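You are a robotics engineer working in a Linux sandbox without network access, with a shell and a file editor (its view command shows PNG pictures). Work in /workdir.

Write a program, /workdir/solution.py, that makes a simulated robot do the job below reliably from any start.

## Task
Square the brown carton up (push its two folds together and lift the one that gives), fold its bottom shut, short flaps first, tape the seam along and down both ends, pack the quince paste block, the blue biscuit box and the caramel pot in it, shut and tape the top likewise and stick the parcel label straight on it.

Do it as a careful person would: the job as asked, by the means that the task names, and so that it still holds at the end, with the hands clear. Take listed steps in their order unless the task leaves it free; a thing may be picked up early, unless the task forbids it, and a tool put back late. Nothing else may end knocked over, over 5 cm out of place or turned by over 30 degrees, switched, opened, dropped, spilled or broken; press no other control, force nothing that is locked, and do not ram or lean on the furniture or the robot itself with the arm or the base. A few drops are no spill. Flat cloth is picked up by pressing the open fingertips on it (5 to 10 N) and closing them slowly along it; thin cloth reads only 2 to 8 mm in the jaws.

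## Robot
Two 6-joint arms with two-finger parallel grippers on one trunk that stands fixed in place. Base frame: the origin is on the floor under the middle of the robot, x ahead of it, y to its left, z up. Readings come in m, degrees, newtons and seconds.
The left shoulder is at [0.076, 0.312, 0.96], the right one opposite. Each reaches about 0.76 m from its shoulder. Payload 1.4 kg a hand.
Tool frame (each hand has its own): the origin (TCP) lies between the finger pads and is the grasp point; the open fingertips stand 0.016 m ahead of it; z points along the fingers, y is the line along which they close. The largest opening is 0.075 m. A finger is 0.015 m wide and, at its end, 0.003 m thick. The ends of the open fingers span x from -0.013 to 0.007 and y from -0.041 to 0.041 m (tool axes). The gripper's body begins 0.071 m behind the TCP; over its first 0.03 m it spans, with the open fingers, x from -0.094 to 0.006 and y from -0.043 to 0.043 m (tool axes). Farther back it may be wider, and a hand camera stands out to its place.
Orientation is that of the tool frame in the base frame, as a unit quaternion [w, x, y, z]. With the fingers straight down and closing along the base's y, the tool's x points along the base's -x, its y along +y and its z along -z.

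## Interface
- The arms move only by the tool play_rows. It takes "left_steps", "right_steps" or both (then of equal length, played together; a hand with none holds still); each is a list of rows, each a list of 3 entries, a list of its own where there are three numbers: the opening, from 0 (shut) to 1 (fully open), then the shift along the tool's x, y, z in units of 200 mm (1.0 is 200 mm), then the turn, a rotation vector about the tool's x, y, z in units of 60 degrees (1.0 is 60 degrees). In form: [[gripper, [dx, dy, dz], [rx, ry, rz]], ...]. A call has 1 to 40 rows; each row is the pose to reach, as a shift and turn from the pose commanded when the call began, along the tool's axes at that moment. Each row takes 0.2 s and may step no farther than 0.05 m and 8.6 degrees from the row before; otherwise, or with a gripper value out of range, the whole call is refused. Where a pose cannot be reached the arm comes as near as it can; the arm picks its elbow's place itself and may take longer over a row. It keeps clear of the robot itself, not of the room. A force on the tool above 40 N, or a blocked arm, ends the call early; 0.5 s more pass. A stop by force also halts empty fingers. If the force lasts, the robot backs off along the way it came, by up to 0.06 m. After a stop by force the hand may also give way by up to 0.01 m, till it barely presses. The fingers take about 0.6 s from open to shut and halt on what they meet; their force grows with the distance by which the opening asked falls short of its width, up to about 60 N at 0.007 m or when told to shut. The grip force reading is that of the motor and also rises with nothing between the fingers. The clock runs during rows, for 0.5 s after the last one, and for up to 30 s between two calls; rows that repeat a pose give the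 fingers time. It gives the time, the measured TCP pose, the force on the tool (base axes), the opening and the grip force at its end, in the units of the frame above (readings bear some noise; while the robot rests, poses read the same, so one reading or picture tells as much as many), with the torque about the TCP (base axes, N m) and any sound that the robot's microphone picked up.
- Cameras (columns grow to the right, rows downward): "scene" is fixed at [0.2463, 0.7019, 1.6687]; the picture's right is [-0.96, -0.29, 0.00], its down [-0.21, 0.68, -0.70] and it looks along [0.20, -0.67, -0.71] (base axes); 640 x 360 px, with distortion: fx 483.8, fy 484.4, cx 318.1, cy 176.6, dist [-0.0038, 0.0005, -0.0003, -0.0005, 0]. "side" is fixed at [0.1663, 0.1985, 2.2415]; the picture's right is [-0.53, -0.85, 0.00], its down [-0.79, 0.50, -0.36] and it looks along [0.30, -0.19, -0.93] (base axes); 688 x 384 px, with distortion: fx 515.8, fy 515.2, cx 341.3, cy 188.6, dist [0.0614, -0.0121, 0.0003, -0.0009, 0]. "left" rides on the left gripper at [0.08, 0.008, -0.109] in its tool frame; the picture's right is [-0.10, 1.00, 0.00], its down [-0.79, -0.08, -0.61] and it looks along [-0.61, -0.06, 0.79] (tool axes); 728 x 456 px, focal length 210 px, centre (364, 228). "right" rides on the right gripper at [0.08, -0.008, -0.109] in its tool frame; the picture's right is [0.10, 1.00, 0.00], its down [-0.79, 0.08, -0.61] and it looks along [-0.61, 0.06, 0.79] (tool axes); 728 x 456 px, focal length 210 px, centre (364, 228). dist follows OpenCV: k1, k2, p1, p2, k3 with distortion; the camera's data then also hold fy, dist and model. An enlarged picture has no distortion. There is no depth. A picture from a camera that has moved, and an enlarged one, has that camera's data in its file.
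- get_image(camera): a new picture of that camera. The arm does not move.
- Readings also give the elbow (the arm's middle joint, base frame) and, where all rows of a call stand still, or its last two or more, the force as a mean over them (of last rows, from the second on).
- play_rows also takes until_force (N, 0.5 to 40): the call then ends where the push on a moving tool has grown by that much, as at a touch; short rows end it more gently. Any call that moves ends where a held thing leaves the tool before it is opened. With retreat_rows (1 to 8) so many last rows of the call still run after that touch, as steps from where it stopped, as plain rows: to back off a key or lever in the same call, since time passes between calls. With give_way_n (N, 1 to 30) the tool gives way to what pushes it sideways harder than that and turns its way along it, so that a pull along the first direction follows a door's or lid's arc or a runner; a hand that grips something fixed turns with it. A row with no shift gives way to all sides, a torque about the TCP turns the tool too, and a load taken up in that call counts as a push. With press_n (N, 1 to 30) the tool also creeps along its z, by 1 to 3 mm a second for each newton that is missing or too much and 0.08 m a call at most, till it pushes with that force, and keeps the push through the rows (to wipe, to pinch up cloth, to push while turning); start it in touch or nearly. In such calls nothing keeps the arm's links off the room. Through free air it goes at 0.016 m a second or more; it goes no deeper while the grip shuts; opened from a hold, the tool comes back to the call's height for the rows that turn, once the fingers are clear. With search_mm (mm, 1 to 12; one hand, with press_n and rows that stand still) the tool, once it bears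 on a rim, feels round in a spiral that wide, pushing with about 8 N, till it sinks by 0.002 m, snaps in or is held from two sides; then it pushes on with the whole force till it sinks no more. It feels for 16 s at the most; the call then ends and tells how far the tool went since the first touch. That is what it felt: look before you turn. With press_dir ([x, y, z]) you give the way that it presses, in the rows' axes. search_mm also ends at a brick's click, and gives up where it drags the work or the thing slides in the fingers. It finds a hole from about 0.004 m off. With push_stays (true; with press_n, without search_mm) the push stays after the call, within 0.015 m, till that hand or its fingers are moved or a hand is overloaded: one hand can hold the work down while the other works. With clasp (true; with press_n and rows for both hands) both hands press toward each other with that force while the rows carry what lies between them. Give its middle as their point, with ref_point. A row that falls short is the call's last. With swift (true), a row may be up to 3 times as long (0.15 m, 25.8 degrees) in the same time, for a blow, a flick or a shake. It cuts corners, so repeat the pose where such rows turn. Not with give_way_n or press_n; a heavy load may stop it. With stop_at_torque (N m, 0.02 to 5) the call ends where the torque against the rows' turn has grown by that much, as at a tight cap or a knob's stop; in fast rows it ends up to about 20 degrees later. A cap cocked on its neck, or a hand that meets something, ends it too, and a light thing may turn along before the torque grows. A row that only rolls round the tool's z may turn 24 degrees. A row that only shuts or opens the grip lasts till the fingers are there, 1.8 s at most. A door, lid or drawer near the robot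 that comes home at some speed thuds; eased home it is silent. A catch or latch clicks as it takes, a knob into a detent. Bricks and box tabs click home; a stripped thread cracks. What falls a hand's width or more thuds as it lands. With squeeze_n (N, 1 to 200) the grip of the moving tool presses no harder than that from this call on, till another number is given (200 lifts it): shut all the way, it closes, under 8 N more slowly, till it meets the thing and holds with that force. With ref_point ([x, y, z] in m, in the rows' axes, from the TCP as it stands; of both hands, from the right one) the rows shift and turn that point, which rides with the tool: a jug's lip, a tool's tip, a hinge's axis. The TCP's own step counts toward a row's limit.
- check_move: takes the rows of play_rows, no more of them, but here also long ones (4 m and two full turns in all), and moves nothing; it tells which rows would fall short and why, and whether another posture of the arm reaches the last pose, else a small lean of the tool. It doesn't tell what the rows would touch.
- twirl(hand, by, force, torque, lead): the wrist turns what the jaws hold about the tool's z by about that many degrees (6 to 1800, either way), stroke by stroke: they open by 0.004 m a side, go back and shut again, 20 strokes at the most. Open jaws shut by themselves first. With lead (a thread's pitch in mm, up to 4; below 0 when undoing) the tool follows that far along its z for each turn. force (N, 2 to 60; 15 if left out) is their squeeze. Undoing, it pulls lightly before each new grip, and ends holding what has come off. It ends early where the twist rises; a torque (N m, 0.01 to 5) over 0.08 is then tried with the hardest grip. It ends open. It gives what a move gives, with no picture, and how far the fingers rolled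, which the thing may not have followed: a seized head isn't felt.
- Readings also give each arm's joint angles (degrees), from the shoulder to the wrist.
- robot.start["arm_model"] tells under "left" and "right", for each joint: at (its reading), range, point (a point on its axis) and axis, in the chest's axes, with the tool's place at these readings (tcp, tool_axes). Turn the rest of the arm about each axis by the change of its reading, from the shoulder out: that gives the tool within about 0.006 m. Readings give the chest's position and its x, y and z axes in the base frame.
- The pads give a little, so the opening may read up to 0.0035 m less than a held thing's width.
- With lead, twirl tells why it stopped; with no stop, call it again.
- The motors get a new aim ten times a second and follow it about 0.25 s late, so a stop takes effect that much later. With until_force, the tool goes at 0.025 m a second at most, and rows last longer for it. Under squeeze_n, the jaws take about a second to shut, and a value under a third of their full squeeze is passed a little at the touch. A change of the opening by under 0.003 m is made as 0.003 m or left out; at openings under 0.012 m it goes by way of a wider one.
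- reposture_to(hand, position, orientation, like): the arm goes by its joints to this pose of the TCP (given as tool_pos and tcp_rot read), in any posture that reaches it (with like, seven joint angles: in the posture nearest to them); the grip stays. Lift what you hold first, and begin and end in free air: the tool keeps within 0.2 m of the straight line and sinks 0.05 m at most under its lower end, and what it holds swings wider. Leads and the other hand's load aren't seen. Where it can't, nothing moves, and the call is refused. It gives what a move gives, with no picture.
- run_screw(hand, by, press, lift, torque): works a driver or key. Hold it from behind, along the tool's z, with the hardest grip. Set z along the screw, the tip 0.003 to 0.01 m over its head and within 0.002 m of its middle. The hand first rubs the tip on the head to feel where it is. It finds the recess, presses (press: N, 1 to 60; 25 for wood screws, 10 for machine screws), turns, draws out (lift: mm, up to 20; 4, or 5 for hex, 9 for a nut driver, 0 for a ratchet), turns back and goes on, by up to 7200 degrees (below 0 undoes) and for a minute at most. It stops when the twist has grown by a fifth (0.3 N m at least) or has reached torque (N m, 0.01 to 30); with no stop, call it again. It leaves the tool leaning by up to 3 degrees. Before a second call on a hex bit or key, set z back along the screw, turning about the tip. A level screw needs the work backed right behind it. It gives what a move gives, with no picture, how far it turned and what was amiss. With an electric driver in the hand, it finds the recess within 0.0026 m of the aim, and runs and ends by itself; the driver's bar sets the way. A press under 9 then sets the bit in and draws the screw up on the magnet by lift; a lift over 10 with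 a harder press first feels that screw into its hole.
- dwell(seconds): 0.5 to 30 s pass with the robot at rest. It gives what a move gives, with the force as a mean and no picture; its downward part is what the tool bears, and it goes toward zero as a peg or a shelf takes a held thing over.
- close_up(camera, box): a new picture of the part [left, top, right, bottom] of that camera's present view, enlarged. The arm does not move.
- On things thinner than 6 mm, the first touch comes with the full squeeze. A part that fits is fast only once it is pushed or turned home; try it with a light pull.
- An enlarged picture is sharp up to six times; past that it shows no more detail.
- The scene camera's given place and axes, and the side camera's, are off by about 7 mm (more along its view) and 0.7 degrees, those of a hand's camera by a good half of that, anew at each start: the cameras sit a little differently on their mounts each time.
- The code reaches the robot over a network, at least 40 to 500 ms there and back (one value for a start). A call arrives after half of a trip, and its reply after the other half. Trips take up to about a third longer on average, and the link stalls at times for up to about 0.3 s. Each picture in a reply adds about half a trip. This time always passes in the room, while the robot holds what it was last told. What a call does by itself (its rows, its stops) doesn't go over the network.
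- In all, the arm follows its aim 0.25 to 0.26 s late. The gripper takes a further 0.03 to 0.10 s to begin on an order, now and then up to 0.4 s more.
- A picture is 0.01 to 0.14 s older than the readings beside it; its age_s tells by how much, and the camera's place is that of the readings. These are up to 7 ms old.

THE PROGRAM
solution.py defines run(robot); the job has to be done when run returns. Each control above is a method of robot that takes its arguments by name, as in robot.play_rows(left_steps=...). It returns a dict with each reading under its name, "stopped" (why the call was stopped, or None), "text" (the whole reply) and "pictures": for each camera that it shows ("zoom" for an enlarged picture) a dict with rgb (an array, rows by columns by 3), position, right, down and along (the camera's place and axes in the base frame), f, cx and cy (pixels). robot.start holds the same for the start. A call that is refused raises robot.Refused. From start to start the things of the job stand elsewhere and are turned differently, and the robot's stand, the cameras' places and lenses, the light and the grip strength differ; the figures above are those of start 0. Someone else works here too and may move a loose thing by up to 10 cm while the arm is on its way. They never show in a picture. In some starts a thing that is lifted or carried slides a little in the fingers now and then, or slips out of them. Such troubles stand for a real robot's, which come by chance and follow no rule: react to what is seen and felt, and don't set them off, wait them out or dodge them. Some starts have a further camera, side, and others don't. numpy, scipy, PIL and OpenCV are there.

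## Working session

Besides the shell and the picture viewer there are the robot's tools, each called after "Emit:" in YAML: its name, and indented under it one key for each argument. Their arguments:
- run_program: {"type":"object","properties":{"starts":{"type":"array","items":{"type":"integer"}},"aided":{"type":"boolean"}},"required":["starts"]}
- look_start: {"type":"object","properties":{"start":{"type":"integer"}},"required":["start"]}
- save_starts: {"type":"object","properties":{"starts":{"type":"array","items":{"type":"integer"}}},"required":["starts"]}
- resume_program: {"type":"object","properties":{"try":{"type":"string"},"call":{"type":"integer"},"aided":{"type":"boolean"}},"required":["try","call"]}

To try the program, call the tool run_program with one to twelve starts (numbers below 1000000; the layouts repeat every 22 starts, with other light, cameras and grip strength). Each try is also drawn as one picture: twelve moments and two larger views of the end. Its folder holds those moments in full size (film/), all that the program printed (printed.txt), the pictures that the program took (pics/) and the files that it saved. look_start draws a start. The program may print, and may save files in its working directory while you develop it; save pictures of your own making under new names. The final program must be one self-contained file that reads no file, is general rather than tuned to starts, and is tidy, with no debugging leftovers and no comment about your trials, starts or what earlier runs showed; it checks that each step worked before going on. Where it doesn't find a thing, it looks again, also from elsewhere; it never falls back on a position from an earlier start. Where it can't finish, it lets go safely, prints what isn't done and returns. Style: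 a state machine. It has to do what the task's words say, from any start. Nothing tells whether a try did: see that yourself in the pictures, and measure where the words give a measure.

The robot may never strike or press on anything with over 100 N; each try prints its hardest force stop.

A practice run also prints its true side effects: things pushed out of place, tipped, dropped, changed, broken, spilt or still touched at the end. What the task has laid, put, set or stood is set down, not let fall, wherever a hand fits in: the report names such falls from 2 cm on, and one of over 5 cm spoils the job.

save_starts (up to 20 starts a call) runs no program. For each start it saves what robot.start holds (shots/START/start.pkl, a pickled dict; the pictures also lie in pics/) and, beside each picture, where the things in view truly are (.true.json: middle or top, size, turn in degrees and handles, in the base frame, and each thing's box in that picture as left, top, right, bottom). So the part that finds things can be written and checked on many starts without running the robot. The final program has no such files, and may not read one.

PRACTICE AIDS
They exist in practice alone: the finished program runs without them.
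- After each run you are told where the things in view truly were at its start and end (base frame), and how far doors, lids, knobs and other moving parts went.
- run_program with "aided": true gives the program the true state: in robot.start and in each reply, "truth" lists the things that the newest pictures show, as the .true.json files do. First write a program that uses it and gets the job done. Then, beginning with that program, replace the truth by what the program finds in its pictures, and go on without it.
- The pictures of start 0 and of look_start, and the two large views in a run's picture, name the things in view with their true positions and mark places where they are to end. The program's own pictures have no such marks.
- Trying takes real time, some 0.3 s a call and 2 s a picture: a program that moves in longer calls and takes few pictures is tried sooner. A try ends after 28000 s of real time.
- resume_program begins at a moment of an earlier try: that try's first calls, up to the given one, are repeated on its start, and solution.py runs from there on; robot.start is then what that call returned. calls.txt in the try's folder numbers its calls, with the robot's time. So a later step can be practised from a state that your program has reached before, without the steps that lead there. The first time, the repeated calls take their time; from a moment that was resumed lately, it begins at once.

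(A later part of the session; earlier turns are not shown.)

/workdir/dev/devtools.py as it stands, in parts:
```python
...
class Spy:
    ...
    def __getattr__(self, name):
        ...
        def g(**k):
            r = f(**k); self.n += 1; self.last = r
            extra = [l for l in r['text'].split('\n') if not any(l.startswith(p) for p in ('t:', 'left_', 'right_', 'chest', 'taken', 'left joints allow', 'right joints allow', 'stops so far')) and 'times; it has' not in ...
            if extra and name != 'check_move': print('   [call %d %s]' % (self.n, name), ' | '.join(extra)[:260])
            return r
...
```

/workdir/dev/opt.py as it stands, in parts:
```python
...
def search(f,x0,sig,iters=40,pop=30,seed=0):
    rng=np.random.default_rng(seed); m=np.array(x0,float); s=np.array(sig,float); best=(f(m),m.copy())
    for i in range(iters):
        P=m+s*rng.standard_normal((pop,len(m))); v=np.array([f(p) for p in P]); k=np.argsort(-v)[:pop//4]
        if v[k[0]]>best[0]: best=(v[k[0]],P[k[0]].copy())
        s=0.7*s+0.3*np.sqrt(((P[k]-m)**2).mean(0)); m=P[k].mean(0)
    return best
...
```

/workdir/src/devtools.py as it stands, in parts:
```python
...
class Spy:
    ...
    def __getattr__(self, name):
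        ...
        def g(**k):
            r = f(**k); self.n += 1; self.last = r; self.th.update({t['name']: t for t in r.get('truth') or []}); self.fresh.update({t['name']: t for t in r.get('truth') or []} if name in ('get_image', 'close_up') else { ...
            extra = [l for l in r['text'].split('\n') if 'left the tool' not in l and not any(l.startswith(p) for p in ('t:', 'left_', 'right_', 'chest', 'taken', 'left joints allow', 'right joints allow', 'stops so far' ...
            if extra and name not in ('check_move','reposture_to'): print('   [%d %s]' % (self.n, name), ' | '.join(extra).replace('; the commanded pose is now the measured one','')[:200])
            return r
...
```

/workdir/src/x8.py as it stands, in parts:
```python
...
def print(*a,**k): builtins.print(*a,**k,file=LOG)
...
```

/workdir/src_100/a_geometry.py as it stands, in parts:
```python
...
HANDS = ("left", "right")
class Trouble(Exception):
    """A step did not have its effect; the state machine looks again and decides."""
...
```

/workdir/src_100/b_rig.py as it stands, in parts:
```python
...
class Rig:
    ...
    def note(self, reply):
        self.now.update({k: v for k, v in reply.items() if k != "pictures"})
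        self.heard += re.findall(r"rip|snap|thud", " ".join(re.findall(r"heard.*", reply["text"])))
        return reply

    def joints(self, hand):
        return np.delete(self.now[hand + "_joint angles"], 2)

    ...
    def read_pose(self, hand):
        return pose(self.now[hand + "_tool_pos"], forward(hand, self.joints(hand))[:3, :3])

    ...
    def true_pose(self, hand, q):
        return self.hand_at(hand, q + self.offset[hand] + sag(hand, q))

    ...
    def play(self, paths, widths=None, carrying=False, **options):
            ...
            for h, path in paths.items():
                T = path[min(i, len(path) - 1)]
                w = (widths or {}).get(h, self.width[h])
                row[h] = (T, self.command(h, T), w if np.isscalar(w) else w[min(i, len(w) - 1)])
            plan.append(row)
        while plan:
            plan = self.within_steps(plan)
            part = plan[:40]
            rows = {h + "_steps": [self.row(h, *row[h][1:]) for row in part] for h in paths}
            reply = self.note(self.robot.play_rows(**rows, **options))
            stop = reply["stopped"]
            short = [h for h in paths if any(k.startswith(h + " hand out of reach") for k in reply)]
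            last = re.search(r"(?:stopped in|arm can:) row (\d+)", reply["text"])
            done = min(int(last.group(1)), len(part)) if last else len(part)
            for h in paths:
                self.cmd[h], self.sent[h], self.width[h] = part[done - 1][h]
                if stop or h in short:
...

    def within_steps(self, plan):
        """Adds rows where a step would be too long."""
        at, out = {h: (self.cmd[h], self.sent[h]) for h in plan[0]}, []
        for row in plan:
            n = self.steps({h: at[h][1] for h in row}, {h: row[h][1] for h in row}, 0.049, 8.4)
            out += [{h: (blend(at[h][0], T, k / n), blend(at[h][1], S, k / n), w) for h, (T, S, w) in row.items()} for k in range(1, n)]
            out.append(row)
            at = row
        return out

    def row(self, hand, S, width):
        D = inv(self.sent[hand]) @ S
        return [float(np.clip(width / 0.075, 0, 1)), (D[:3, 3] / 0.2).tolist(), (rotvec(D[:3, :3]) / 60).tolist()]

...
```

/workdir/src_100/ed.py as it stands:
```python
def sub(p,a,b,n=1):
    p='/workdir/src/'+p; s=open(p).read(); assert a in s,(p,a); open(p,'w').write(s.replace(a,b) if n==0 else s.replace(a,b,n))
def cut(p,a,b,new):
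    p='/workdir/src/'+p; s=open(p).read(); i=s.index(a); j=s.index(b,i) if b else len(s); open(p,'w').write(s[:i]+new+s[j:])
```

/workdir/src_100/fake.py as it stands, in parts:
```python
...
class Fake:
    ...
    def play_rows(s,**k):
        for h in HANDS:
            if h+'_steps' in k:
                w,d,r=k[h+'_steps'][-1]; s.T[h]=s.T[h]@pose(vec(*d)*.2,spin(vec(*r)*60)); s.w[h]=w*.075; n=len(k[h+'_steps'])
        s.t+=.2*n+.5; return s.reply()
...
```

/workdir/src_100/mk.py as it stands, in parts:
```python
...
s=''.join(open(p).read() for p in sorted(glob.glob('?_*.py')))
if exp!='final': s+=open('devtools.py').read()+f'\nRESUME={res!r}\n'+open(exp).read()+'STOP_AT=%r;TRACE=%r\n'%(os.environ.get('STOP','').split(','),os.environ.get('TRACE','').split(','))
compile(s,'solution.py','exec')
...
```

```bash
cd /workdir/src; cat > /tmp/e7.py <<'E'
from ed import *
cut('b_rig.py','''            rows = {h + "_steps"''','    def within_steps','''            rows = {h + "_steps": [self.row(h, *row[h][1:]) for row in part] for h in part[0]}
            reply = self.note(self.robot.play_rows(**rows, **options))
            stop = reply["stopped"]
            short = [h for h in HANDS if any(k.startswith(h + " hand out of reach") for k in reply)]
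            last = re.search(r"(?:stopped in|arm can:) row (\\d+)", reply["text"])
            done = min(int(last.group(1)), len(part)) if last else len(part)
            idle = {h: (self.cmd[h], self.sent[h], self.width[h]) for h in HANDS if h not in part[0]}
            for h, reached in part[done - 1].items():
                self.cmd[h], self.sent[h], self.width[h] = reached
            for h in HANDS if stop else short:      # a stop takes the force off both hands, also off one that stood still
                self.sent[h], self.cmd[h] = self.read_pose(h), self.true_pose(h, self.joints(h))
                self.astray.add(h)
            if short:
                raise Trouble(f"the {short[0]} hand can't get there")
            if stop and ("left the tool" not in stop or carrying and not any(f"({h} hand)" in stop for h in idle)):
                raise Trouble(stop)
            plan = [{**idle, **row} for row in plan[done - 1:]] if stop else plan[done:]

''')
sub('devtools.py',"if 'left the tool' not in l and not any","if not any")
E
PYTHONPATH=. python3 /tmp/e7.py; cat > /tmp/t6.py <<'E'
import glob,re,os,collections
C=collections.Counter()
for d in sorted(glob.glob('/workdir/runs/09[57]_*')+glob.glob('/workdir/runs/100_*')):
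    log=open(d+'/log.txt').read()
    marks=[(int(n),s) for s,n in re.findall(r'MARK ([a-z_]+)(\d+)',log)]
    reps=[int(l.split()[0]) for l in open(d+'/calls.txt') if 'reposture_to' in l and l[0].isdigit()]
    for n,s in marks: C[s,'all']+=1
    seen=set()
    for r in reps:
        m=[x for x in marks if x[0]<r]
        if m and m[-1] not in seen:
            seen.add(m[-1]); seg=log.split('MARK %s%d'%m[-1][::-1])[1].split('MARK')[0]
            if 'at trouble' not in seg:
                C[m[-1][1],'stop']+=1
                if m[-1][1] in('square','tape','second_flap','first_flaps'): print(os.path.basename(d),m[-1][1],r,end='; ')
print(); print({s:(C[s,'stop'],C[s,'all']) for s,k in C if k=='all'})
E
python3 /tmp/t6.py
```

```text
097_start32 first_flaps 175; 100_start68 first_flaps 164; 100_start68 first_flaps 301; 
{'clear': (0, 40), 'drag': (0, 40), 'square': (0, 36), 'stand': (0, 30), 'first_flaps': (3, 59), 'second_flap': (0, 54), 'tape': (0, 90), 'turn': (0, 31), 'place': (0, 31), 'flare': (0, 24), 'pack': (0, 79), 'recover': (0, 16), 'spread': (0, 30), 'label': (0, 27), 'smooth': (0, 21), 'bring': (0, 5), 'return_gun': (0, 3)}
```

```bash
cd /workdir/src; cat > /tmp/e8.py <<'E'
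from ed import *
sub('b_rig.py','''("left the tool" not in stop or carrying and not any(f"({h} hand)" in stop for h in idle))''','''(carrying or "left the tool" not in stop)''')
E
PYTHONPATH=. python3 /tmp/e8.py; cat mk.py; python3 mk.py x8.py; timeout 500 python3 fake.py 9 2>&1 | tail -2; rm -rf ../src_112; cp -r ../src ../src_112
```

```text
import zlib, sys, pickle, base64, glob, os, io
exp=sys.argv[1]; res=''
if len(sys.argv)>2:
    a=sys.argv[2].split(':'); run=glob.glob(f'/workdir/runs/{int(a[0]):03d}_'+('start'+a[1] if len(a)>1 else '*'))[0]
    m=pickle.load(open(run+'/marks.pkl','rb'))[sys.argv[3]]
    res=base64.b64encode(m).decode()
    class U(pickle.Unpickler):
        def find_class(s,mod,name):
            try: return super().find_class(mod,name)
            except Exception: return type(name,(),{})
    print('try',os.path.basename(run),'call',U(io.BytesIO(zlib.decompress(m))).load()['n'])
os.chdir('/workdir/src')
s=''.join(open(p).read() for p in sorted(glob.glob('?_*.py')))
if exp!='final': s+=open('devtools.py').read()+f'\nRESUME={res!r}\n'+open(exp).read()+'STOP_AT=%r;TRACE=%r\n'%(os.environ.get('STOP','').split(','),os.environ.get('TRACE','').split(','))
compile(s,'solution.py','exec')
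open('/workdir/solution.py','w').write(s)
The job is done.
```

Emit:
run_program:
  starts: [45,47,49,50,74,54,55,60,63,64,97,90]
  aided: true

```text
start 45: the program ran to its end; ended at 966 s after 511 calls; force stops 0; side effects: none; picture: runs/112_start45/film.png
truly, at the start (base frame, m): brown carton middle [0.447, -0.064, 0.742], turned -113.0 degrees; quince paste block middle [0.468, 0.321, 0.758], turned 143.0 degrees; brown carton inside top [0.406, -0.047, 0.813], turned -113.0 degrees; blue biscuit box middle [0.396, 0.164, 0.761], turned 11.0 degrees; caramel pot middle [0.504, 0.212, 0.764], turned -101.0 degrees; parcel label middle [0.624, 0.188, 0.815], turned -119.0 degrees; brown carton back bottom flap middle [0.313, -0.159, 0.751], turned to 0.0 degrees (shut 90.0, open 0.0); brown carton front bottom flap middle [0.368, -0.03, 0.742], turned to 0.0 degrees (shut 90.0, open 0.0); brown carton right bottom flap middle [0.302, -0.193, 0.744], turned to -0.0 degrees (shut 90.0, open 0.0); brown carton left bottom flap middle [0.385, 0.001, 0.748], turned to 0.0 degrees (shut 90.0, open 0.0); brown carton back wall middle [0.392, -0.193, 0.751], turned to 178.0 degrees (shut 90.0, open 0.0); brown carton right wall middle [0.378, -0.225, 0.744], turned to 2.0 degrees (shut 90.0, open 0.0); brown carton left wall middle [0.461, -0.032, 0.748], turned to 2.0 degrees (shut 90.0, open 0.0); brown carton back top flap middle [0.471, -0.227, 0.751], turned to 0.0 degrees (shut 90.0, open 0.0); brown carton front top flap middle [0.527, -0.098, 0.742], turned to 0.0 degrees (shut 90.0, open 0.0); brown carton right top flap middle [0.454, -0.258, 0.744], turned to -0.0 degrees (shut 90.0, open 0.0)
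truly, at the end (base frame, m): brown carton middle [0.508, -0.109, 0.792], turned -9.0 degrees; quince paste block middle [0.518, -0.185, 0.806], turned -9.0 degrees; brown carton inside top [0.497, -0.18, 0.748], turned -9.0 degrees; blue biscuit box middle [0.525, -0.185, 0.768], turned 171.0 degrees; caramel pot middle [0.433, -0.175, 0.771], turned 145.0 degrees; parcel label middle [0.507, -0.156, 0.846], turned -99.0 degrees; brown carton left top flap middle [0.427, -0.169, 0.839], turned to 89.9 degrees (shut 90.0, open 0.0); brown carton back top flap middle [0.492, -0.216, 0.843], turned to 90.2 degrees (shut 90.0, open 0.0); brown carton left wall middle [0.392, -0.164, 0.792], turned to 89.9 degrees (shut 90.0, open 0.0); brown carton back wall middle [0.486, -0.251, 0.792], turned to 90.1 degrees (shut 90.0, open 0.0); brown carton front top flap middle [0.503, -0.144, 0.843], turned to 90.2 degrees (shut 90.0, open 0.0); brown carton right top flap middle [0.568, -0.191, 0.839], turned to 89.9 degrees (shut 90.0, open 0.0); brown carton left bottom flap middle [0.427, -0.169, 0.745], turned to 89.7 degrees (shut 90.0, open 0.0); brown carton back bottom flap middle [0.492, -0.216, 0.742], turned to 90.0 degrees (shut 90.0, open 0.0); label feeder middle [0.647, 0.176, 0.777], turned -119.0 degrees; red tape gun middle [0.521, -0.516, 0.769], turned 9.0 degrees
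truly, parts that move: brown carton back bottom flap turns from 90 (shut) to 0 (open) degrees: 0 at the start, -12.5 to 90.4 on the way, 90 at the end; brown carton front bottom flap turns from 90 (shut) to 0 (open) degrees: 0 at the start, -0.4 to 90.4 on the way, 90 at the end; brown carton right bottom flap turns from 90 (shut) to 0 (open) degrees: -0 at the start, -0 to 117.4 on the way, 89.7 at the end; brown carton left bottom flap turns from 90 (shut) to 0 (open) degrees: 0 at the start, 0 to 117.4 on the way, 89.7 at the end; brown carton back wall turns from 90 (shut) to 0 (open) degrees: 178 at the start, 45 to 178 on the way, 90.1 at the end; brown carton right wall turns from 90 (shut) to 0 (open) degrees: 2 at the start, 2 to 135 on the way, 89.9 at the end; brown carton left wall turns from 90 (shut) to 0 (open) degrees: 2 at the start, 2 to 135 on the way, 89.9 at the end; brown carton back top flap turns from 90 (shut) to 0 (open) degrees: 0 at the start, -14.3 to 90.4 on the way, 90.2 at the end
survey clear drag square stand first_flaps second_flap tape turn place flare pack pack pack spread first_flaps second_flap tape label smooth
['squared', 'bottom taped', 'flared', 'caramel pot', 'biscuit box', 'quince paste block', 'top taped', 'labelled']

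start 47: the program ran to its end; ended at 971 s after 557 calls; force stops 0; side effects: none; picture: runs/112_start47/film.png
truly, at the start (base frame, m): brown carton middle [0.483, -0.252, 0.742], turned -97.0 degrees; quince paste block middle [0.457, 0.197, 0.758], turned 27.0 degrees; brown carton inside top [0.439, -0.246, 0.813], turned -97.0 degrees; blue biscuit box middle [0.495, -0.01, 0.761], turned 64.0 degrees; caramel pot middle [0.577, 0.13, 0.764], turned 35.0 degrees; parcel label middle [0.755, 0.008, 0.815], turned -111.0 degrees; brown carton left bottom flap middle [0.406, -0.207, 0.748], turned to 0.0 degrees (shut 90.0, open 0.0); brown carton front bottom flap middle [0.397, -0.241, 0.742], turned to 0.0 degrees (shut 90.0, open 0.0); brown carton left wall middle [0.487, -0.217, 0.748], turned to 2.0 degrees (shut 90.0, open 0.0); brown carton back bottom flap middle [0.38, -0.38, 0.751], turned to 0.0 degrees (shut 90.0, open 0.0); brown carton back wall middle [0.466, -0.391, 0.751], turned to 178.0 degrees (shut 90.0, open 0.0); brown carton left top flap middle [0.569, -0.227, 0.748], turned to 0.0 degrees (shut 90.0, open 0.0); brown carton front top flap middle [0.569, -0.262, 0.742], turned to 0.0 degrees (shut 90.0, open 0.0); brown carton back top flap middle [0.552, -0.401, 0.751], turned to 0.0 degrees (shut 90.0, open 0.0)
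truly, at the end (base frame, m): brown carton middle [0.496, -0.101, 0.792], turned -9.0 degrees; quince paste block middle [0.504, -0.175, 0.806], turned 171.0 degrees; brown carton inside top [0.485, -0.171, 0.748], turned -9.0 degrees; blue biscuit box middle [0.511, -0.175, 0.767], turned 171.0 degrees; caramel pot middle [0.421, -0.164, 0.771], turned 56.0 degrees; parcel label middle [0.489, -0.141, 0.845], turned -98.0 degrees; brown carton left top flap middle [0.415, -0.161, 0.839], turned to 89.9 degrees (shut 90.0, open 0.0); brown carton back top flap middle [0.479, -0.207, 0.843], turned to 90.2 degrees (shut 90.0, open 0.0); brown carton back wall middle [0.474, -0.242, 0.792], turned to 89.9 degrees (shut 90.0, open 0.0); brown carton left wall middle [0.379, -0.155, 0.792], turned to 90.1 degrees (shut 90.0, open 0.0); brown carton front top flap middle [0.491, -0.136, 0.843], turned to 90.2 degrees (shut 90.0, open 0.0); brown carton right top flap middle [0.555, -0.182, 0.839], turned to 89.9 degrees (shut 90.0, open 0.0); brown carton left bottom flap middle [0.415, -0.161, 0.745], turned to 89.7 degrees (shut 90.0, open 0.0); brown carton back bottom flap middle [0.479, -0.207, 0.742], turned to 90.0 degrees (shut 90.0, open 0.0); brown carton right wall middle [0.591, -0.188, 0.792], turned to 90.1 degrees (shut 90.0, open 0.0); brown carton front bottom flap middle [0.491, -0.136, 0.742], turned to 90.0 degrees (shut 90.0, open 0.0)
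truly, parts that move: brown carton left bottom flap turns from 90 (shut) to 0 (open) degrees: 0 at the start, 0 to 117.2 on the way, 89.7 at the end; brown carton front bottom flap turns from 90 (shut) to 0 (open) degrees: 0 at the start, -2.1 to 90.4 on the way, 90 at the end; brown carton left wall turns from 90 (shut) to 0 (open) degrees: 2 at the start, 2 to 135 on the way, 90.1 at the end; brown carton back bottom flap turns from 90 (shut) to 0 (open) degrees: 0 at the start, -11.4 to 90.3 on the way, 90 at the end; brown carton back wall turns from 90 (shut) to 0 (open) degrees: 178 at the start, 45 to 178 on the way, 89.9 at the end; brown carton left top flap turns from 90 (shut) to 0 (open) degrees: 0 at the start, -76.4 to 117.3 on the way, 89.9 at the end; brown carton front top flap turns from 90 (shut) to 0 (open) degrees: 0 at the start, -16.9 to 90.4 on the way, 90.2 at the end; brown carton back top flap turns from 90 (shut) to 0 (open) degrees: 0 at the start, -13.4 to 90.4 on the way, 90.2 at the end
survey clear drag square stand first_flaps second_flap tape turn place flare pack pack pack spread first_flaps second_flap tape label smooth
['squared', 'bottom taped', 'flared', 'caramel pot', 'biscuit box', 'quince paste block', 'top taped', 'labelled']

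start 49: the program ran to its end; ended at 1149 s after 695 calls; force stops 0; side effects: none; picture: runs/112_start49/film.png
truly, at the start (base frame, m): brown carton middle [0.452, -0.273, 0.742], turned -72.0 degrees; quince paste block middle [0.382, -0.014, 0.758], turned -116.0 degrees; brown carton inside top [0.409, -0.287, 0.813], turned -72.0 degrees; blue biscuit box middle [0.452, 0.155, 0.761], turned -137.0 degrees; caramel pot middle [0.536, 0.048, 0.764], turned -176.0 degrees; parcel label middle [0.684, -0.047, 0.815], turned -108.0 degrees; brown carton left bottom flap middle [0.362, -0.266, 0.748], turned to 0.0 degrees (shut 90.0, open 0.0); brown carton front bottom flap middle [0.37, -0.3, 0.742], turned to 0.0 degrees (shut 90.0, open 0.0); brown carton left wall middle [0.441, -0.24, 0.748], turned to 2.0 degrees (shut 90.0, open 0.0); brown carton back bottom flap middle [0.413, -0.433, 0.751], turned to 0.0 degrees (shut 90.0, open 0.0); brown carton left top flap middle [0.519, -0.214, 0.748], turned to 0.0 degrees (shut 90.0, open 0.0); brown carton front top flap middle [0.534, -0.246, 0.742], turned to 0.0 degrees (shut 90.0, open 0.0); brown carton back wall middle [0.495, -0.406, 0.751], turned to 178.0 degrees (shut 90.0, open 0.0); brown carton back top flap middle [0.577, -0.379, 0.751], turned to 0.0 degrees (shut 90.0, open 0.0)
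truly, at the end (base frame, m): brown carton middle [0.503, -0.111, 0.792], turned -10.0 degrees; quince paste block middle [0.512, -0.184, 0.806], turned 170.0 degrees; brown carton inside top [0.491, -0.181, 0.748], turned -10.0 degrees; blue biscuit box middle [0.521, -0.187, 0.768], turned -10.0 degrees; caramel pot middle [0.432, -0.176, 0.771], turned 85.0 degrees; parcel label middle [0.494, -0.153, 0.845], turned -99.0 degrees; brown carton left top flap middle [0.421, -0.169, 0.839], turned to 89.9 degrees (shut 90.0, open 0.0); brown carton back top flap middle [0.485, -0.217, 0.843], turned to 90.2 degrees (shut 90.0, open 0.0); brown carton back wall middle [0.479, -0.252, 0.792], turned to 90.3 degrees (shut 90.0, open 0.0); brown carton left wall middle [0.386, -0.164, 0.792], turned to 89.7 degrees (shut 90.0, open 0.0); brown carton front top flap middle [0.497, -0.146, 0.843], turned to 90.2 degrees (shut 90.0, open 0.0); brown carton right top flap middle [0.561, -0.193, 0.839], turned to 89.9 degrees (shut 90.0, open 0.0); brown carton left bottom flap middle [0.421, -0.169, 0.745], turned to 89.7 degrees (shut 90.0, open 0.0); brown carton back bottom flap middle [0.485, -0.217, 0.742], turned to 90.0 degrees (shut 90.0, open 0.0); brown carton right wall middle [0.597, -0.199, 0.792], turned to 89.7 degrees (shut 90.0, open 0.0); brown carton front bottom flap middle [0.497, -0.146, 0.742], turned to 90.0 degrees (shut 90.0, open 0.0)
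truly, parts that move: brown carton left bottom flap turns from 90 (shut) to 0 (open) degrees: 0 at the start, 0 to 117.6 on the way, 89.7 at the end; brown carton front bottom flap turns from 90 (shut) to 0 (open) degrees: 0 at the start, -1.4 to 90.4 on the way, 90 at the end; brown carton left wall turns from 90 (shut) to 0 (open) degrees: 2 at the start, 2 to 135 on the way, 89.7 at the end; brown carton back bottom flap turns from 90 (shut) to 0 (open) degrees: 0 at the start, -11.9 to 90.4 on the way, 90 at the end; brown carton left top flap turns from 90 (shut) to 0 (open) degrees: 0 at the start, -78.5 to 117.6 on the way, 89.9 at the end; brown carton front top flap turns from 90 (shut) to 0 (open) degrees: 0 at the start, -19.3 to 90.4 on the way, 90.2 at the end; brown carton back wall turns from 90 (shut) to 0 (open) degrees: 178 at the start, 45 to 178 on the way, 90.3 at the end; brown carton back top flap turns from 90 (shut) to 0 (open) degrees: 0 at the start, -14.5 to 90.4 on the way, 90.2 at the end
survey clear drag drag square stand first_flaps second_flap tape turn place flare pack pack pack spread first_flaps second_flap tape !553[the tape doesn't stick] tape label smooth
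['squared', 'bottom taped', 'flared', 'caramel pot', 'biscuit box', 'quince paste block', 'top taped', 'labelled']

start 50: the program ran to its end; ended at 918 s after 569 calls; force stops 0; side effects: none; picture: runs/112_start50/film.png
truly, at the start (base frame, m): brown carton middle [0.489, -0.178, 0.742], turned -119.0 degrees; quince paste block middle [0.386, 0.178, 0.758], turned -8.0 degrees; brown carton inside top [0.45, -0.156, 0.813], turned -119.0 degrees; blue biscuit box middle [0.517, 0.248, 0.761], turned 111.0 degrees; caramel pot middle [0.55, 0.028, 0.764], turned -96.0 degrees; parcel label middle [0.678, 0.137, 0.815], turned -62.0 degrees; brown carton back bottom flap middle [0.345, -0.258, 0.751], turned to 0.0 degrees (shut 90.0, open 0.0); brown carton front bottom flap middle [0.413, -0.136, 0.742], turned to 0.0 degrees (shut 90.0, open 0.0); brown carton right bottom flap middle [0.331, -0.29, 0.744], turned to -0.0 degrees (shut 90.0, open 0.0); brown carton left bottom flap middle [0.434, -0.107, 0.748], turned to 0.0 degrees (shut 90.0, open 0.0); brown carton back wall middle [0.421, -0.3, 0.751], turned to 178.0 degrees (shut 90.0, open 0.0); brown carton right wall middle [0.403, -0.331, 0.744], turned to 2.0 degrees (shut 90.0, open 0.0); brown carton left wall middle [0.506, -0.147, 0.748], turned to 2.0 degrees (shut 90.0, open 0.0); brown carton back top flap middle [0.496, -0.342, 0.751], turned to 0.0 degrees (shut 90.0, open 0.0); brown carton front top flap middle [0.564, -0.22, 0.742], turned to 0.0 degrees (shut 90.0, open 0.0); brown carton right top flap middle [0.475, -0.371, 0.744], turned to -0.0 degrees (shut 90.0, open 0.0)
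truly, at the end (base frame, m): brown carton middle [0.507, -0.106, 0.792], turned -8.0 degrees; quince paste block middle [0.519, -0.18, 0.806], turned -8.0 degrees; blue biscuit box middle [0.525, -0.182, 0.768], turned 172.0 degrees; caramel pot middle [0.434, -0.172, 0.771], turned -134.0 degrees; parcel label middle [0.502, -0.15, 0.846], turned -99.0 degrees; brown carton left top flap middle [0.426, -0.167, 0.839], turned to 89.9 degrees (shut 90.0, open 0.0); brown carton back top flap middle [0.491, -0.213, 0.843], turned to 90.2 degrees (shut 90.0, open 0.0); brown carton left wall middle [0.391, -0.162, 0.792], turned to 89.8 degrees (shut 90.0, open 0.0); brown carton back wall middle [0.486, -0.248, 0.792], turned to 90.2 degrees (shut 90.0, open 0.0); brown carton front top flap middle [0.502, -0.141, 0.843], turned to 90.3 degrees (shut 90.0, open 0.0); brown carton right top flap middle [0.567, -0.187, 0.839], turned to 89.9 degrees (shut 90.0, open 0.0); brown carton left bottom flap middle [0.426, -0.167, 0.745], turned to 89.7 degrees (shut 90.0, open 0.0); brown carton back bottom flap middle [0.491, -0.213, 0.742], turned to 90.0 degrees (shut 90.0, open 0.0); brown carton right wall middle [0.602, -0.193, 0.792], turned to 89.8 degrees (shut 90.0, open 0.0); brown carton front bottom flap middle [0.502, -0.141, 0.742], turned to 90.0 degrees (shut 90.0, open 0.0)
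truly, parts that move: brown carton back bottom flap turns from 90 (shut) to 0 (open) degrees: 0 at the start, -12.6 to 90.4 on the way, 90 at the end; brown carton front bottom flap turns from 90 (shut) to 0 (open) degrees: 0 at the start, -1.2 to 90.4 on the way, 90 at the end; brown carton right bottom flap turns from 90 (shut) to 0 (open) degrees: -0 at the start, -0 to 117.2 on the way, 89.7 at the end; brown carton left bottom flap turns from 90 (shut) to 0 (open) degrees: 0 at the start, 0 to 117.7 on the way, 89.7 at the end; brown carton back wall turns from 90 (shut) to 0 (open) degrees: 178 at the start, 45 to 178 on the way, 90.2 at the end; brown carton right wall turns from 90 (shut) to 0 (open) degrees: 2 at the start, 2 to 135 on the way, 89.8 at the end; brown carton left wall turns from 90 (shut) to 0 (open) degrees: 2 at the start, 2 to 135 on the way, 89.8 at the end; brown carton back top flap turns from 90 (shut) to 0 (open) degrees: 0 at the start, -13.9 to 90.4 on the way, 90.2 at the end
survey clear drag square stand first_flaps second_flap tape turn place flare pack pack pack !329[the quince paste block can't be taken where it is] recover bring pack spread first_flaps second_flap tape label smooth
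['squared', 'bottom taped', 'flared', 'caramel pot', 'biscuit box', 'quince paste block', 'top taped', 'labelled']

start 74: the program ran to its end; ended at 1224 s after 660 calls; force stops 0; side effects: none; picture: runs/112_start74/film.png
truly, at the start (base frame, m): brown carton middle [0.541, -0.153, 0.742], turned -90.0 degrees; quince paste block middle [0.768, 0.151, 0.758], turned 88.0 degrees; brown carton inside top [0.496, -0.153, 0.813], turned -90.0 degrees; blue biscuit box middle [0.496, 0.056, 0.761], turned -56.0 degrees; caramel pot middle [0.485, 0.167, 0.764], turned -101.0 degrees; parcel label middle [0.756, -0.034, 0.815], turned -100.0 degrees; brown carton front bottom flap middle [0.454, -0.153, 0.742], turned to 0.0 degrees (shut 90.0, open 0.0); brown carton left bottom flap middle [0.458, -0.118, 0.748], turned to 0.0 degrees (shut 90.0, open 0.0); brown carton back bottom flap middle [0.455, -0.293, 0.751], turned to 0.0 degrees (shut 90.0, open 0.0); brown carton left wall middle [0.541, -0.118, 0.748], turned to 2.0 degrees (shut 90.0, open 0.0); brown carton back wall middle [0.541, -0.293, 0.751], turned to 178.0 degrees (shut 90.0, open 0.0); brown carton left top flap middle [0.623, -0.117, 0.748], turned to 0.0 degrees (shut 90.0, open 0.0); brown carton front top flap middle [0.627, -0.152, 0.742], turned to 0.0 degrees (shut 90.0, open 0.0); brown carton back top flap middle [0.628, -0.292, 0.751], turned to 0.0 degrees (shut 90.0, open 0.0)
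truly, at the end (base frame, m): brown carton middle [0.506, -0.152, 0.792], turned -14.0 degrees; quince paste block middle [0.516, -0.23, 0.807], turned -16.0 degrees; brown carton inside top [0.489, -0.221, 0.748], turned -14.0 degrees; blue biscuit box middle [0.517, -0.229, 0.768], turned -14.0 degrees; caramel pot middle [0.43, -0.211, 0.771], turned -115.0 degrees; parcel label middle [0.501, -0.195, 0.845], turned -104.0 degrees; brown carton left top flap middle [0.42, -0.204, 0.839], turned to 89.9 degrees (shut 90.0, open 0.0); brown carton back top flap middle [0.48, -0.256, 0.843], turned to 90.2 degrees (shut 90.0, open 0.0); brown carton left wall middle [0.385, -0.196, 0.792], turned to 89.9 degrees (shut 90.0, open 0.0); brown carton back wall middle [0.472, -0.291, 0.792], turned to 90.1 degrees (shut 90.0, open 0.0); brown carton front top flap middle [0.498, -0.186, 0.843], turned to 90.2 degrees (shut 90.0, open 0.0); brown carton right top flap middle [0.558, -0.239, 0.839], turned to 89.9 degrees (shut 90.0, open 0.0); brown carton left bottom flap middle [0.42, -0.204, 0.745], turned to 89.7 degrees (shut 90.0, open 0.0); brown carton back bottom flap middle [0.48, -0.256, 0.742], turned to 90.0 degrees (shut 90.0, open 0.0); brown carton right wall middle [0.593, -0.247, 0.792], turned to 89.9 degrees (shut 90.0, open 0.0); brown carton front bottom flap middle [0.498, -0.186, 0.742], turned to 90.0 degrees (shut 90.0, open 0.0)
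truly, parts that move: brown carton front bottom flap turns from 90 (shut) to 0 (open) degrees: 0 at the start, -1.6 to 90.4 on the way, 90 at the end; brown carton left bottom flap turns from 90 (shut) to 0 (open) degrees: 0 at the start, -0.1 to 118.1 on the way, 89.7 at the end; brown carton back bottom flap turns from 90 (shut) to 0 (open) degrees: 0 at the start, -11.7 to 90.4 on the way, 90 at the end; brown carton left wall turns from 90 (shut) to 0 (open) degrees: 2 at the start, 2 to 135 on the way, 89.9 at the end; brown carton back wall turns from 90 (shut) to 0 (open) degrees: 178 at the start, 45 to 178 on the way, 90.1 at the end; brown carton left top flap turns from 90 (shut) to 0 (open) degrees: 0 at the start, -71.4 to 117.7 on the way, 89.9 at the end; brown carton front top flap turns from 90 (shut) to 0 (open) degrees: 0 at the start, -19.5 to 90.4 on the way, 90.2 at the end; brown carton back top flap turns from 90 (shut) to 0 (open) degrees: 0 at the start, -12.8 to 90.4 on the way, 90.2 at the end
survey clear drag square square stand first_flaps second_flap tape shove turn place flare pack pack pack spread first_flaps second_flap tape label smooth
['squared', 'bottom taped', 'flared', 'caramel pot', 'biscuit box', 'quince paste block', 'top taped', 'labelled']

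start 54: the program ran to its end; ended at 992 s after 545 calls; force stops 0; side effects: none; picture: runs/112_start54/film.png
truly, at the start (base frame, m): brown carton middle [0.455, -0.154, 0.742], turned -81.0 degrees; quince paste block middle [0.459, 0.045, 0.758], turned -88.0 degrees; brown carton inside top [0.411, -0.161, 0.813], turned -81.0 degrees; blue biscuit box middle [0.495, 0.232, 0.761], turned -64.0 degrees; caramel pot middle [0.326, 0.126, 0.764], turned -66.0 degrees; parcel label middle [0.642, 0.044, 0.815], turned -95.0 degrees; brown carton left bottom flap middle [0.368, -0.133, 0.748], turned to 0.0 degrees (shut 90.0, open 0.0); brown carton front bottom flap middle [0.37, -0.168, 0.742], turned to 0.0 degrees (shut 90.0, open 0.0); brown carton left wall middle [0.45, -0.119, 0.748], turned to 2.0 degrees (shut 90.0, open 0.0); brown carton back bottom flap middle [0.393, -0.306, 0.751], turned to 0.0 degrees (shut 90.0, open 0.0); brown carton back wall middle [0.478, -0.292, 0.751], turned to 178.0 degrees (shut 90.0, open 0.0); brown carton left top flap middle [0.531, -0.106, 0.748], turned to 0.0 degrees (shut 90.0, open 0.0); brown carton front top flap middle [0.541, -0.14, 0.742], turned to 0.0 degrees (shut 90.0, open 0.0); brown carton back top flap middle [0.563, -0.278, 0.751], turned to 0.0 degrees (shut 90.0, open 0.0); label feeder middle [0.668, 0.042, 0.777], turned -95.0 degrees; red tape gun middle [0.506, -0.501, 0.769], turned -5.0 degrees
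truly, at the end (base frame, m): brown carton middle [0.509, -0.104, 0.792], turned -9.0 degrees; quince paste block middle [0.519, -0.179, 0.806], turned 171.0 degrees; brown carton inside top [0.497, -0.175, 0.748], turned -9.0 degrees; blue biscuit box middle [0.53, -0.18, 0.768], turned 171.0 degrees; caramel pot middle [0.438, -0.167, 0.771], turned -75.0 degrees; parcel label middle [0.505, -0.147, 0.845], turned -99.0 degrees; brown carton left top flap middle [0.427, -0.163, 0.839], turned to 89.9 degrees (shut 90.0, open 0.0); brown carton back top flap middle [0.492, -0.21, 0.843], turned to 90.2 degrees (shut 90.0, open 0.0); brown carton left wall middle [0.392, -0.158, 0.792], turned to 89.6 degrees (shut 90.0, open 0.0); brown carton back wall middle [0.486, -0.246, 0.792], turned to 90.4 degrees (shut 90.0, open 0.0); brown carton front top flap middle [0.503, -0.139, 0.843], turned to 90.2 degrees (shut 90.0, open 0.0); brown carton right top flap middle [0.568, -0.186, 0.839], turned to 89.9 degrees (shut 90.0, open 0.0); brown carton left bottom flap middle [0.427, -0.163, 0.745], turned to 89.7 degrees (shut 90.0, open 0.0); brown carton back bottom flap middle [0.492, -0.21, 0.742], turned to 90.0 degrees (shut 90.0, open 0.0); red tape gun middle [0.505, -0.507, 0.769], turned -4.0 degrees; brown carton right wall middle [0.603, -0.192, 0.792], turned to 89.6 degrees (shut 90.0, open 0.0)
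truly, parts that move: brown carton left bottom flap turns from 90 (shut) to 0 (open) degrees: 0 at the start, 0 to 117.5 on the way, 89.7 at the end; brown carton front bottom flap turns from 90 (shut) to 0 (open) degrees: 0 at the start, -0.9 to 90.4 on the way, 90 at the end; brown carton left wall turns from 90 (shut) to 0 (open) degrees: 2 at the start, 2 to 135 on the way, 89.6 at the end; brown carton back bottom flap turns from 90 (shut) to 0 (open) degrees: 0 at the start, -12.7 to 90.4 on the way, 90 at the end; brown carton back wall turns from 90 (shut) to 0 (open) degrees: 178 at the start, 45 to 178 on the way, 90.4 at the end; brown carton left top flap turns from 90 (shut) to 0 (open) degrees: 0 at the start, -74.8 to 118.1 on the way, 89.9 at the end; brown carton front top flap turns from 90 (shut) to 0 (open) degrees: 0 at the start, -16.1 to 90.4 on the way, 90.2 at the end; brown carton back top flap turns from 90 (shut) to 0 (open) degrees: 0 at the start, -13.1 to 90.4 on the way, 90.2 at the end
survey clear drag square stand first_flaps second_flap tape turn place flare pack pack pack spread first_flaps second_flap tape label smooth
['squared', 'bottom taped', 'flared', 'caramel pot', 'biscuit box', 'quince paste block', 'top taped', 'labelled']

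start 55: the program ran to its end; ended at 964 s after 541 calls; force stops 0; side effects: none; picture: runs/112_start55/film.png
truly, at the start (base frame, m): brown carton middle [0.486, -0.162, 0.742], turned -90.0 degrees; quince paste block middle [0.439, 0.041, 0.758], turned -58.0 degrees; brown carton inside top [0.441, -0.161, 0.813], turned -90.0 degrees; blue biscuit box middle [0.517, 0.211, 0.761], turned 54.0 degrees; caramel pot middle [0.538, 0.083, 0.764], turned 161.0 degrees; parcel label middle [0.696, 0.039, 0.815], turned -100.0 degrees; brown carton front bottom flap middle [0.399, -0.161, 0.742], turned to 0.0 degrees (shut 90.0, open 0.0); brown carton back bottom flap middle [0.399, -0.301, 0.751], turned to 0.0 degrees (shut 90.0, open 0.0); brown carton left bottom flap middle [0.404, -0.126, 0.748], turned to 0.0 degrees (shut 90.0, open 0.0); brown carton right bottom flap middle [0.402, -0.336, 0.744], turned to -0.0 degrees (shut 90.0, open 0.0); brown carton back wall middle [0.485, -0.302, 0.751], turned to 178.0 degrees (shut 90.0, open 0.0); brown carton left wall middle [0.486, -0.127, 0.748], turned to 2.0 degrees (shut 90.0, open 0.0); brown carton right wall middle [0.485, -0.337, 0.744], turned to 2.0 degrees (shut 90.0, open 0.0); brown carton front top flap middle [0.572, -0.162, 0.742], turned to 0.0 degrees (shut 90.0, open 0.0); brown carton left top flap middle [0.568, -0.127, 0.748], turned to 0.0 degrees (shut 90.0, open 0.0); brown carton back top flap middle [0.571, -0.302, 0.751], turned to 0.0 degrees (shut 90.0, open 0.0)
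truly, at the end (base frame, m): brown carton middle [0.489, -0.105, 0.792], turned -9.0 degrees; quince paste block middle [0.494, -0.18, 0.806], turned 171.0 degrees; brown carton inside top [0.478, -0.176, 0.748], turned -9.0 degrees; blue biscuit box middle [0.522, -0.183, 0.769], turned 171.0 degrees; caramel pot middle [0.414, -0.17, 0.771], turned 167.0 degrees; parcel label middle [0.483, -0.148, 0.845], turned -99.0 degrees; brown carton left top flap middle [0.409, -0.165, 0.839], turned to 89.9 degrees (shut 90.0, open 0.0); brown carton back top flap middle [0.474, -0.212, 0.843], turned to 90.2 degrees (shut 90.0, open 0.0); brown carton back wall middle [0.469, -0.248, 0.792], turned to 90.9 degrees (shut 90.0, open 0.0); brown carton left wall middle [0.374, -0.16, 0.792], turned to 89.1 degrees (shut 90.0, open 0.0); brown carton front top flap middle [0.484, -0.141, 0.843], turned to 90.3 degrees (shut 90.0, open 0.0); brown carton right top flap middle [0.549, -0.188, 0.839], turned to 89.9 degrees (shut 90.0, open 0.0); brown carton left bottom flap middle [0.409, -0.165, 0.745], turned to 89.7 degrees (shut 90.0, open 0.0); brown carton back bottom flap middle [0.474, -0.212, 0.742], turned to 90.0 degrees (shut 90.0, open 0.0); brown carton right wall middle [0.585, -0.193, 0.792], turned to 89.1 degrees (shut 90.0, open 0.0); brown carton front bottom flap middle [0.484, -0.141, 0.742], turned to 90.0 degrees (shut 90.0, open 0.0)
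truly, parts that move: brown carton front bottom flap turns from 90 (shut) to 0 (open) degrees: 0 at the start, -0.9 to 90.4 on the way, 90 at the end; brown carton back bottom flap turns from 90 (shut) to 0 (open) degrees: 0 at the start, -12.4 to 90.4 on the way, 90 at the end; brown carton left bottom flap turns from 90 (shut) to 0 (open) degrees: 0 at the start, 0 to 117.8 on the way, 89.7 at the end; brown carton right bottom flap turns from 90 (shut) to 0 (open) degrees: -0 at the start, -0 to 117.2 on the way, 89.7 at the end; brown carton back wall turns from 90 (shut) to 0 (open) degrees: 178 at the start, 45 to 178 on the way, 90.9 at the end; brown carton left wall turns from 90 (shut) to 0 (open) degrees: 2 at the start, 2 to 135 on the way, 89.1 at the end; brown carton right wall turns from 90 (shut) to 0 (open) degrees: 2 at the start, 2 to 135 on the way, 89.1 at the end; brown carton front top flap turns from 90 (shut) to 0 (open) degrees: 0 at the start, -17.6 to 90.4 on the way, 90.3 at the end
survey clear drag square stand first_flaps second_flap tape turn place flare pack pack pack spread first_flaps second_flap tape label smooth
['squared', 'bottom taped', 'flared', 'caramel pot', 'biscuit box', 'quince paste block', 'top taped', 'labelled']

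start 60: the program ran to its end; ended at 1104 s after 582 calls; force stops 0; side effects: none; picture: runs/112_start60/film.png
truly, at the start (base frame, m): brown carton middle [0.548, -0.193, 0.742], turned -99.0 degrees; quince paste block middle [0.43, 0.005, 0.758], turned -6.0 degrees; brown carton inside top [0.504, -0.186, 0.813], turned -99.0 degrees; blue biscuit box middle [0.61, 0.052, 0.761], turned -167.0 degrees; caramel pot middle [0.384, 0.144, 0.764], turned 163.0 degrees; parcel label middle [0.715, 0.01, 0.815], turned -90.0 degrees; brown carton front bottom flap middle [0.463, -0.18, 0.742], turned to 0.0 degrees (shut 90.0, open 0.0); brown carton left bottom flap middle [0.472, -0.146, 0.748], turned to 0.0 degrees (shut 90.0, open 0.0); brown carton back bottom flap middle [0.442, -0.318, 0.751], turned to 0.0 degrees (shut 90.0, open 0.0); brown carton right bottom flap middle [0.441, -0.353, 0.744], turned to -0.0 degrees (shut 90.0, open 0.0); brown carton left wall middle [0.553, -0.158, 0.748], turned to 2.0 degrees (shut 90.0, open 0.0); brown carton back wall middle [0.527, -0.331, 0.751], turned to 178.0 degrees (shut 90.0, open 0.0); brown carton right wall middle [0.522, -0.366, 0.744], turned to 2.0 degrees (shut 90.0, open 0.0); brown carton left top flap middle [0.635, -0.17, 0.748], turned to 0.0 degrees (shut 90.0, open 0.0); brown carton front top flap middle [0.633, -0.205, 0.742], turned to 0.0 degrees (shut 90.0, open 0.0); brown carton back top flap middle [0.613, -0.344, 0.751], turned to 0.0 degrees (shut 90.0, open 0.0)
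truly, at the end (base frame, m): brown carton middle [0.509, -0.101, 0.792], turned -9.0 degrees; quince paste block middle [0.517, -0.176, 0.806], turned 172.0 degrees; brown carton inside top [0.498, -0.172, 0.748], turned -9.0 degrees; blue biscuit box middle [0.524, -0.179, 0.767], turned -9.0 degrees; caramel pot middle [0.438, -0.166, 0.771], turned -176.0 degrees; parcel label middle [0.504, -0.145, 0.845], turned -99.0 degrees; brown carton left top flap middle [0.428, -0.161, 0.839], turned to 89.9 degrees (shut 90.0, open 0.0); brown carton back top flap middle [0.493, -0.208, 0.843], turned to 90.2 degrees (shut 90.0, open 0.0); brown carton left wall middle [0.393, -0.155, 0.792], turned to 89.5 degrees (shut 90.0, open 0.0); brown carton back wall middle [0.487, -0.243, 0.792], turned to 90.5 degrees (shut 90.0, open 0.0); brown carton front top flap middle [0.504, -0.137, 0.843], turned to 90.2 degrees (shut 90.0, open 0.0); brown carton right top flap middle [0.569, -0.184, 0.839], turned to 89.9 degrees (shut 90.0, open 0.0); brown carton left bottom flap middle [0.428, -0.161, 0.745], turned to 89.7 degrees (shut 90.0, open 0.0); brown carton back bottom flap middle [0.493, -0.208, 0.742], turned to 90.0 degrees (shut 90.0, open 0.0); brown carton right wall middle [0.604, -0.19, 0.792], turned to 89.5 degrees (shut 90.0, open 0.0); brown carton front bottom flap middle [0.504, -0.137, 0.742], turned to 90.0 degrees (shut 90.0, open 0.0)
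truly, parts that move: brown carton front bottom flap turns from 90 (shut) to 0 (open) degrees: 0 at the start, -0.7 to 90.4 on the way, 90 at the end; brown carton left bottom flap turns from 90 (shut) to 0 (open) degrees: 0 at the start, 0 to 117.9 on the way, 89.7 at the end; brown carton back bottom flap turns from 90 (shut) to 0 (open) degrees: 0 at the start, -12.1 to 90.4 on the way, 90 at the end; brown carton right bottom flap turns from 90 (shut) to 0 (open) degrees: -0 at the start, -0 to 117.6 on the way, 89.7 at the end; brown carton left wall turns from 90 (shut) to 0 (open) degrees: 2 at the start, 2 to 135 on the way, 89.5 at the end; brown carton back wall turns from 90 (shut) to 0 (open) degrees: 178 at the start, 45 to 178 on the way, 90.5 at the end; brown carton right wall turns from 90 (shut) to 0 (open) degrees: 2 at the start, 2 to 135 on the way, 89.5 at the end; brown carton left top flap turns from 90 (shut) to 0 (open) degrees: 0 at the start, -80.6 to 117.8 on the way, 89.9 at the end
survey clear drag drag square square stand first_flaps second_flap tape turn place flare pack pack pack spread first_flaps second_flap tape label smooth
['squared', 'bottom taped', 'flared', 'caramel pot', 'biscuit box', 'quince paste block', 'top taped', 'labelled']

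start 63: the program ran to its end; ended at 863 s after 518 calls; force stops 0; side effects: none; picture: runs/112_start63/film.png
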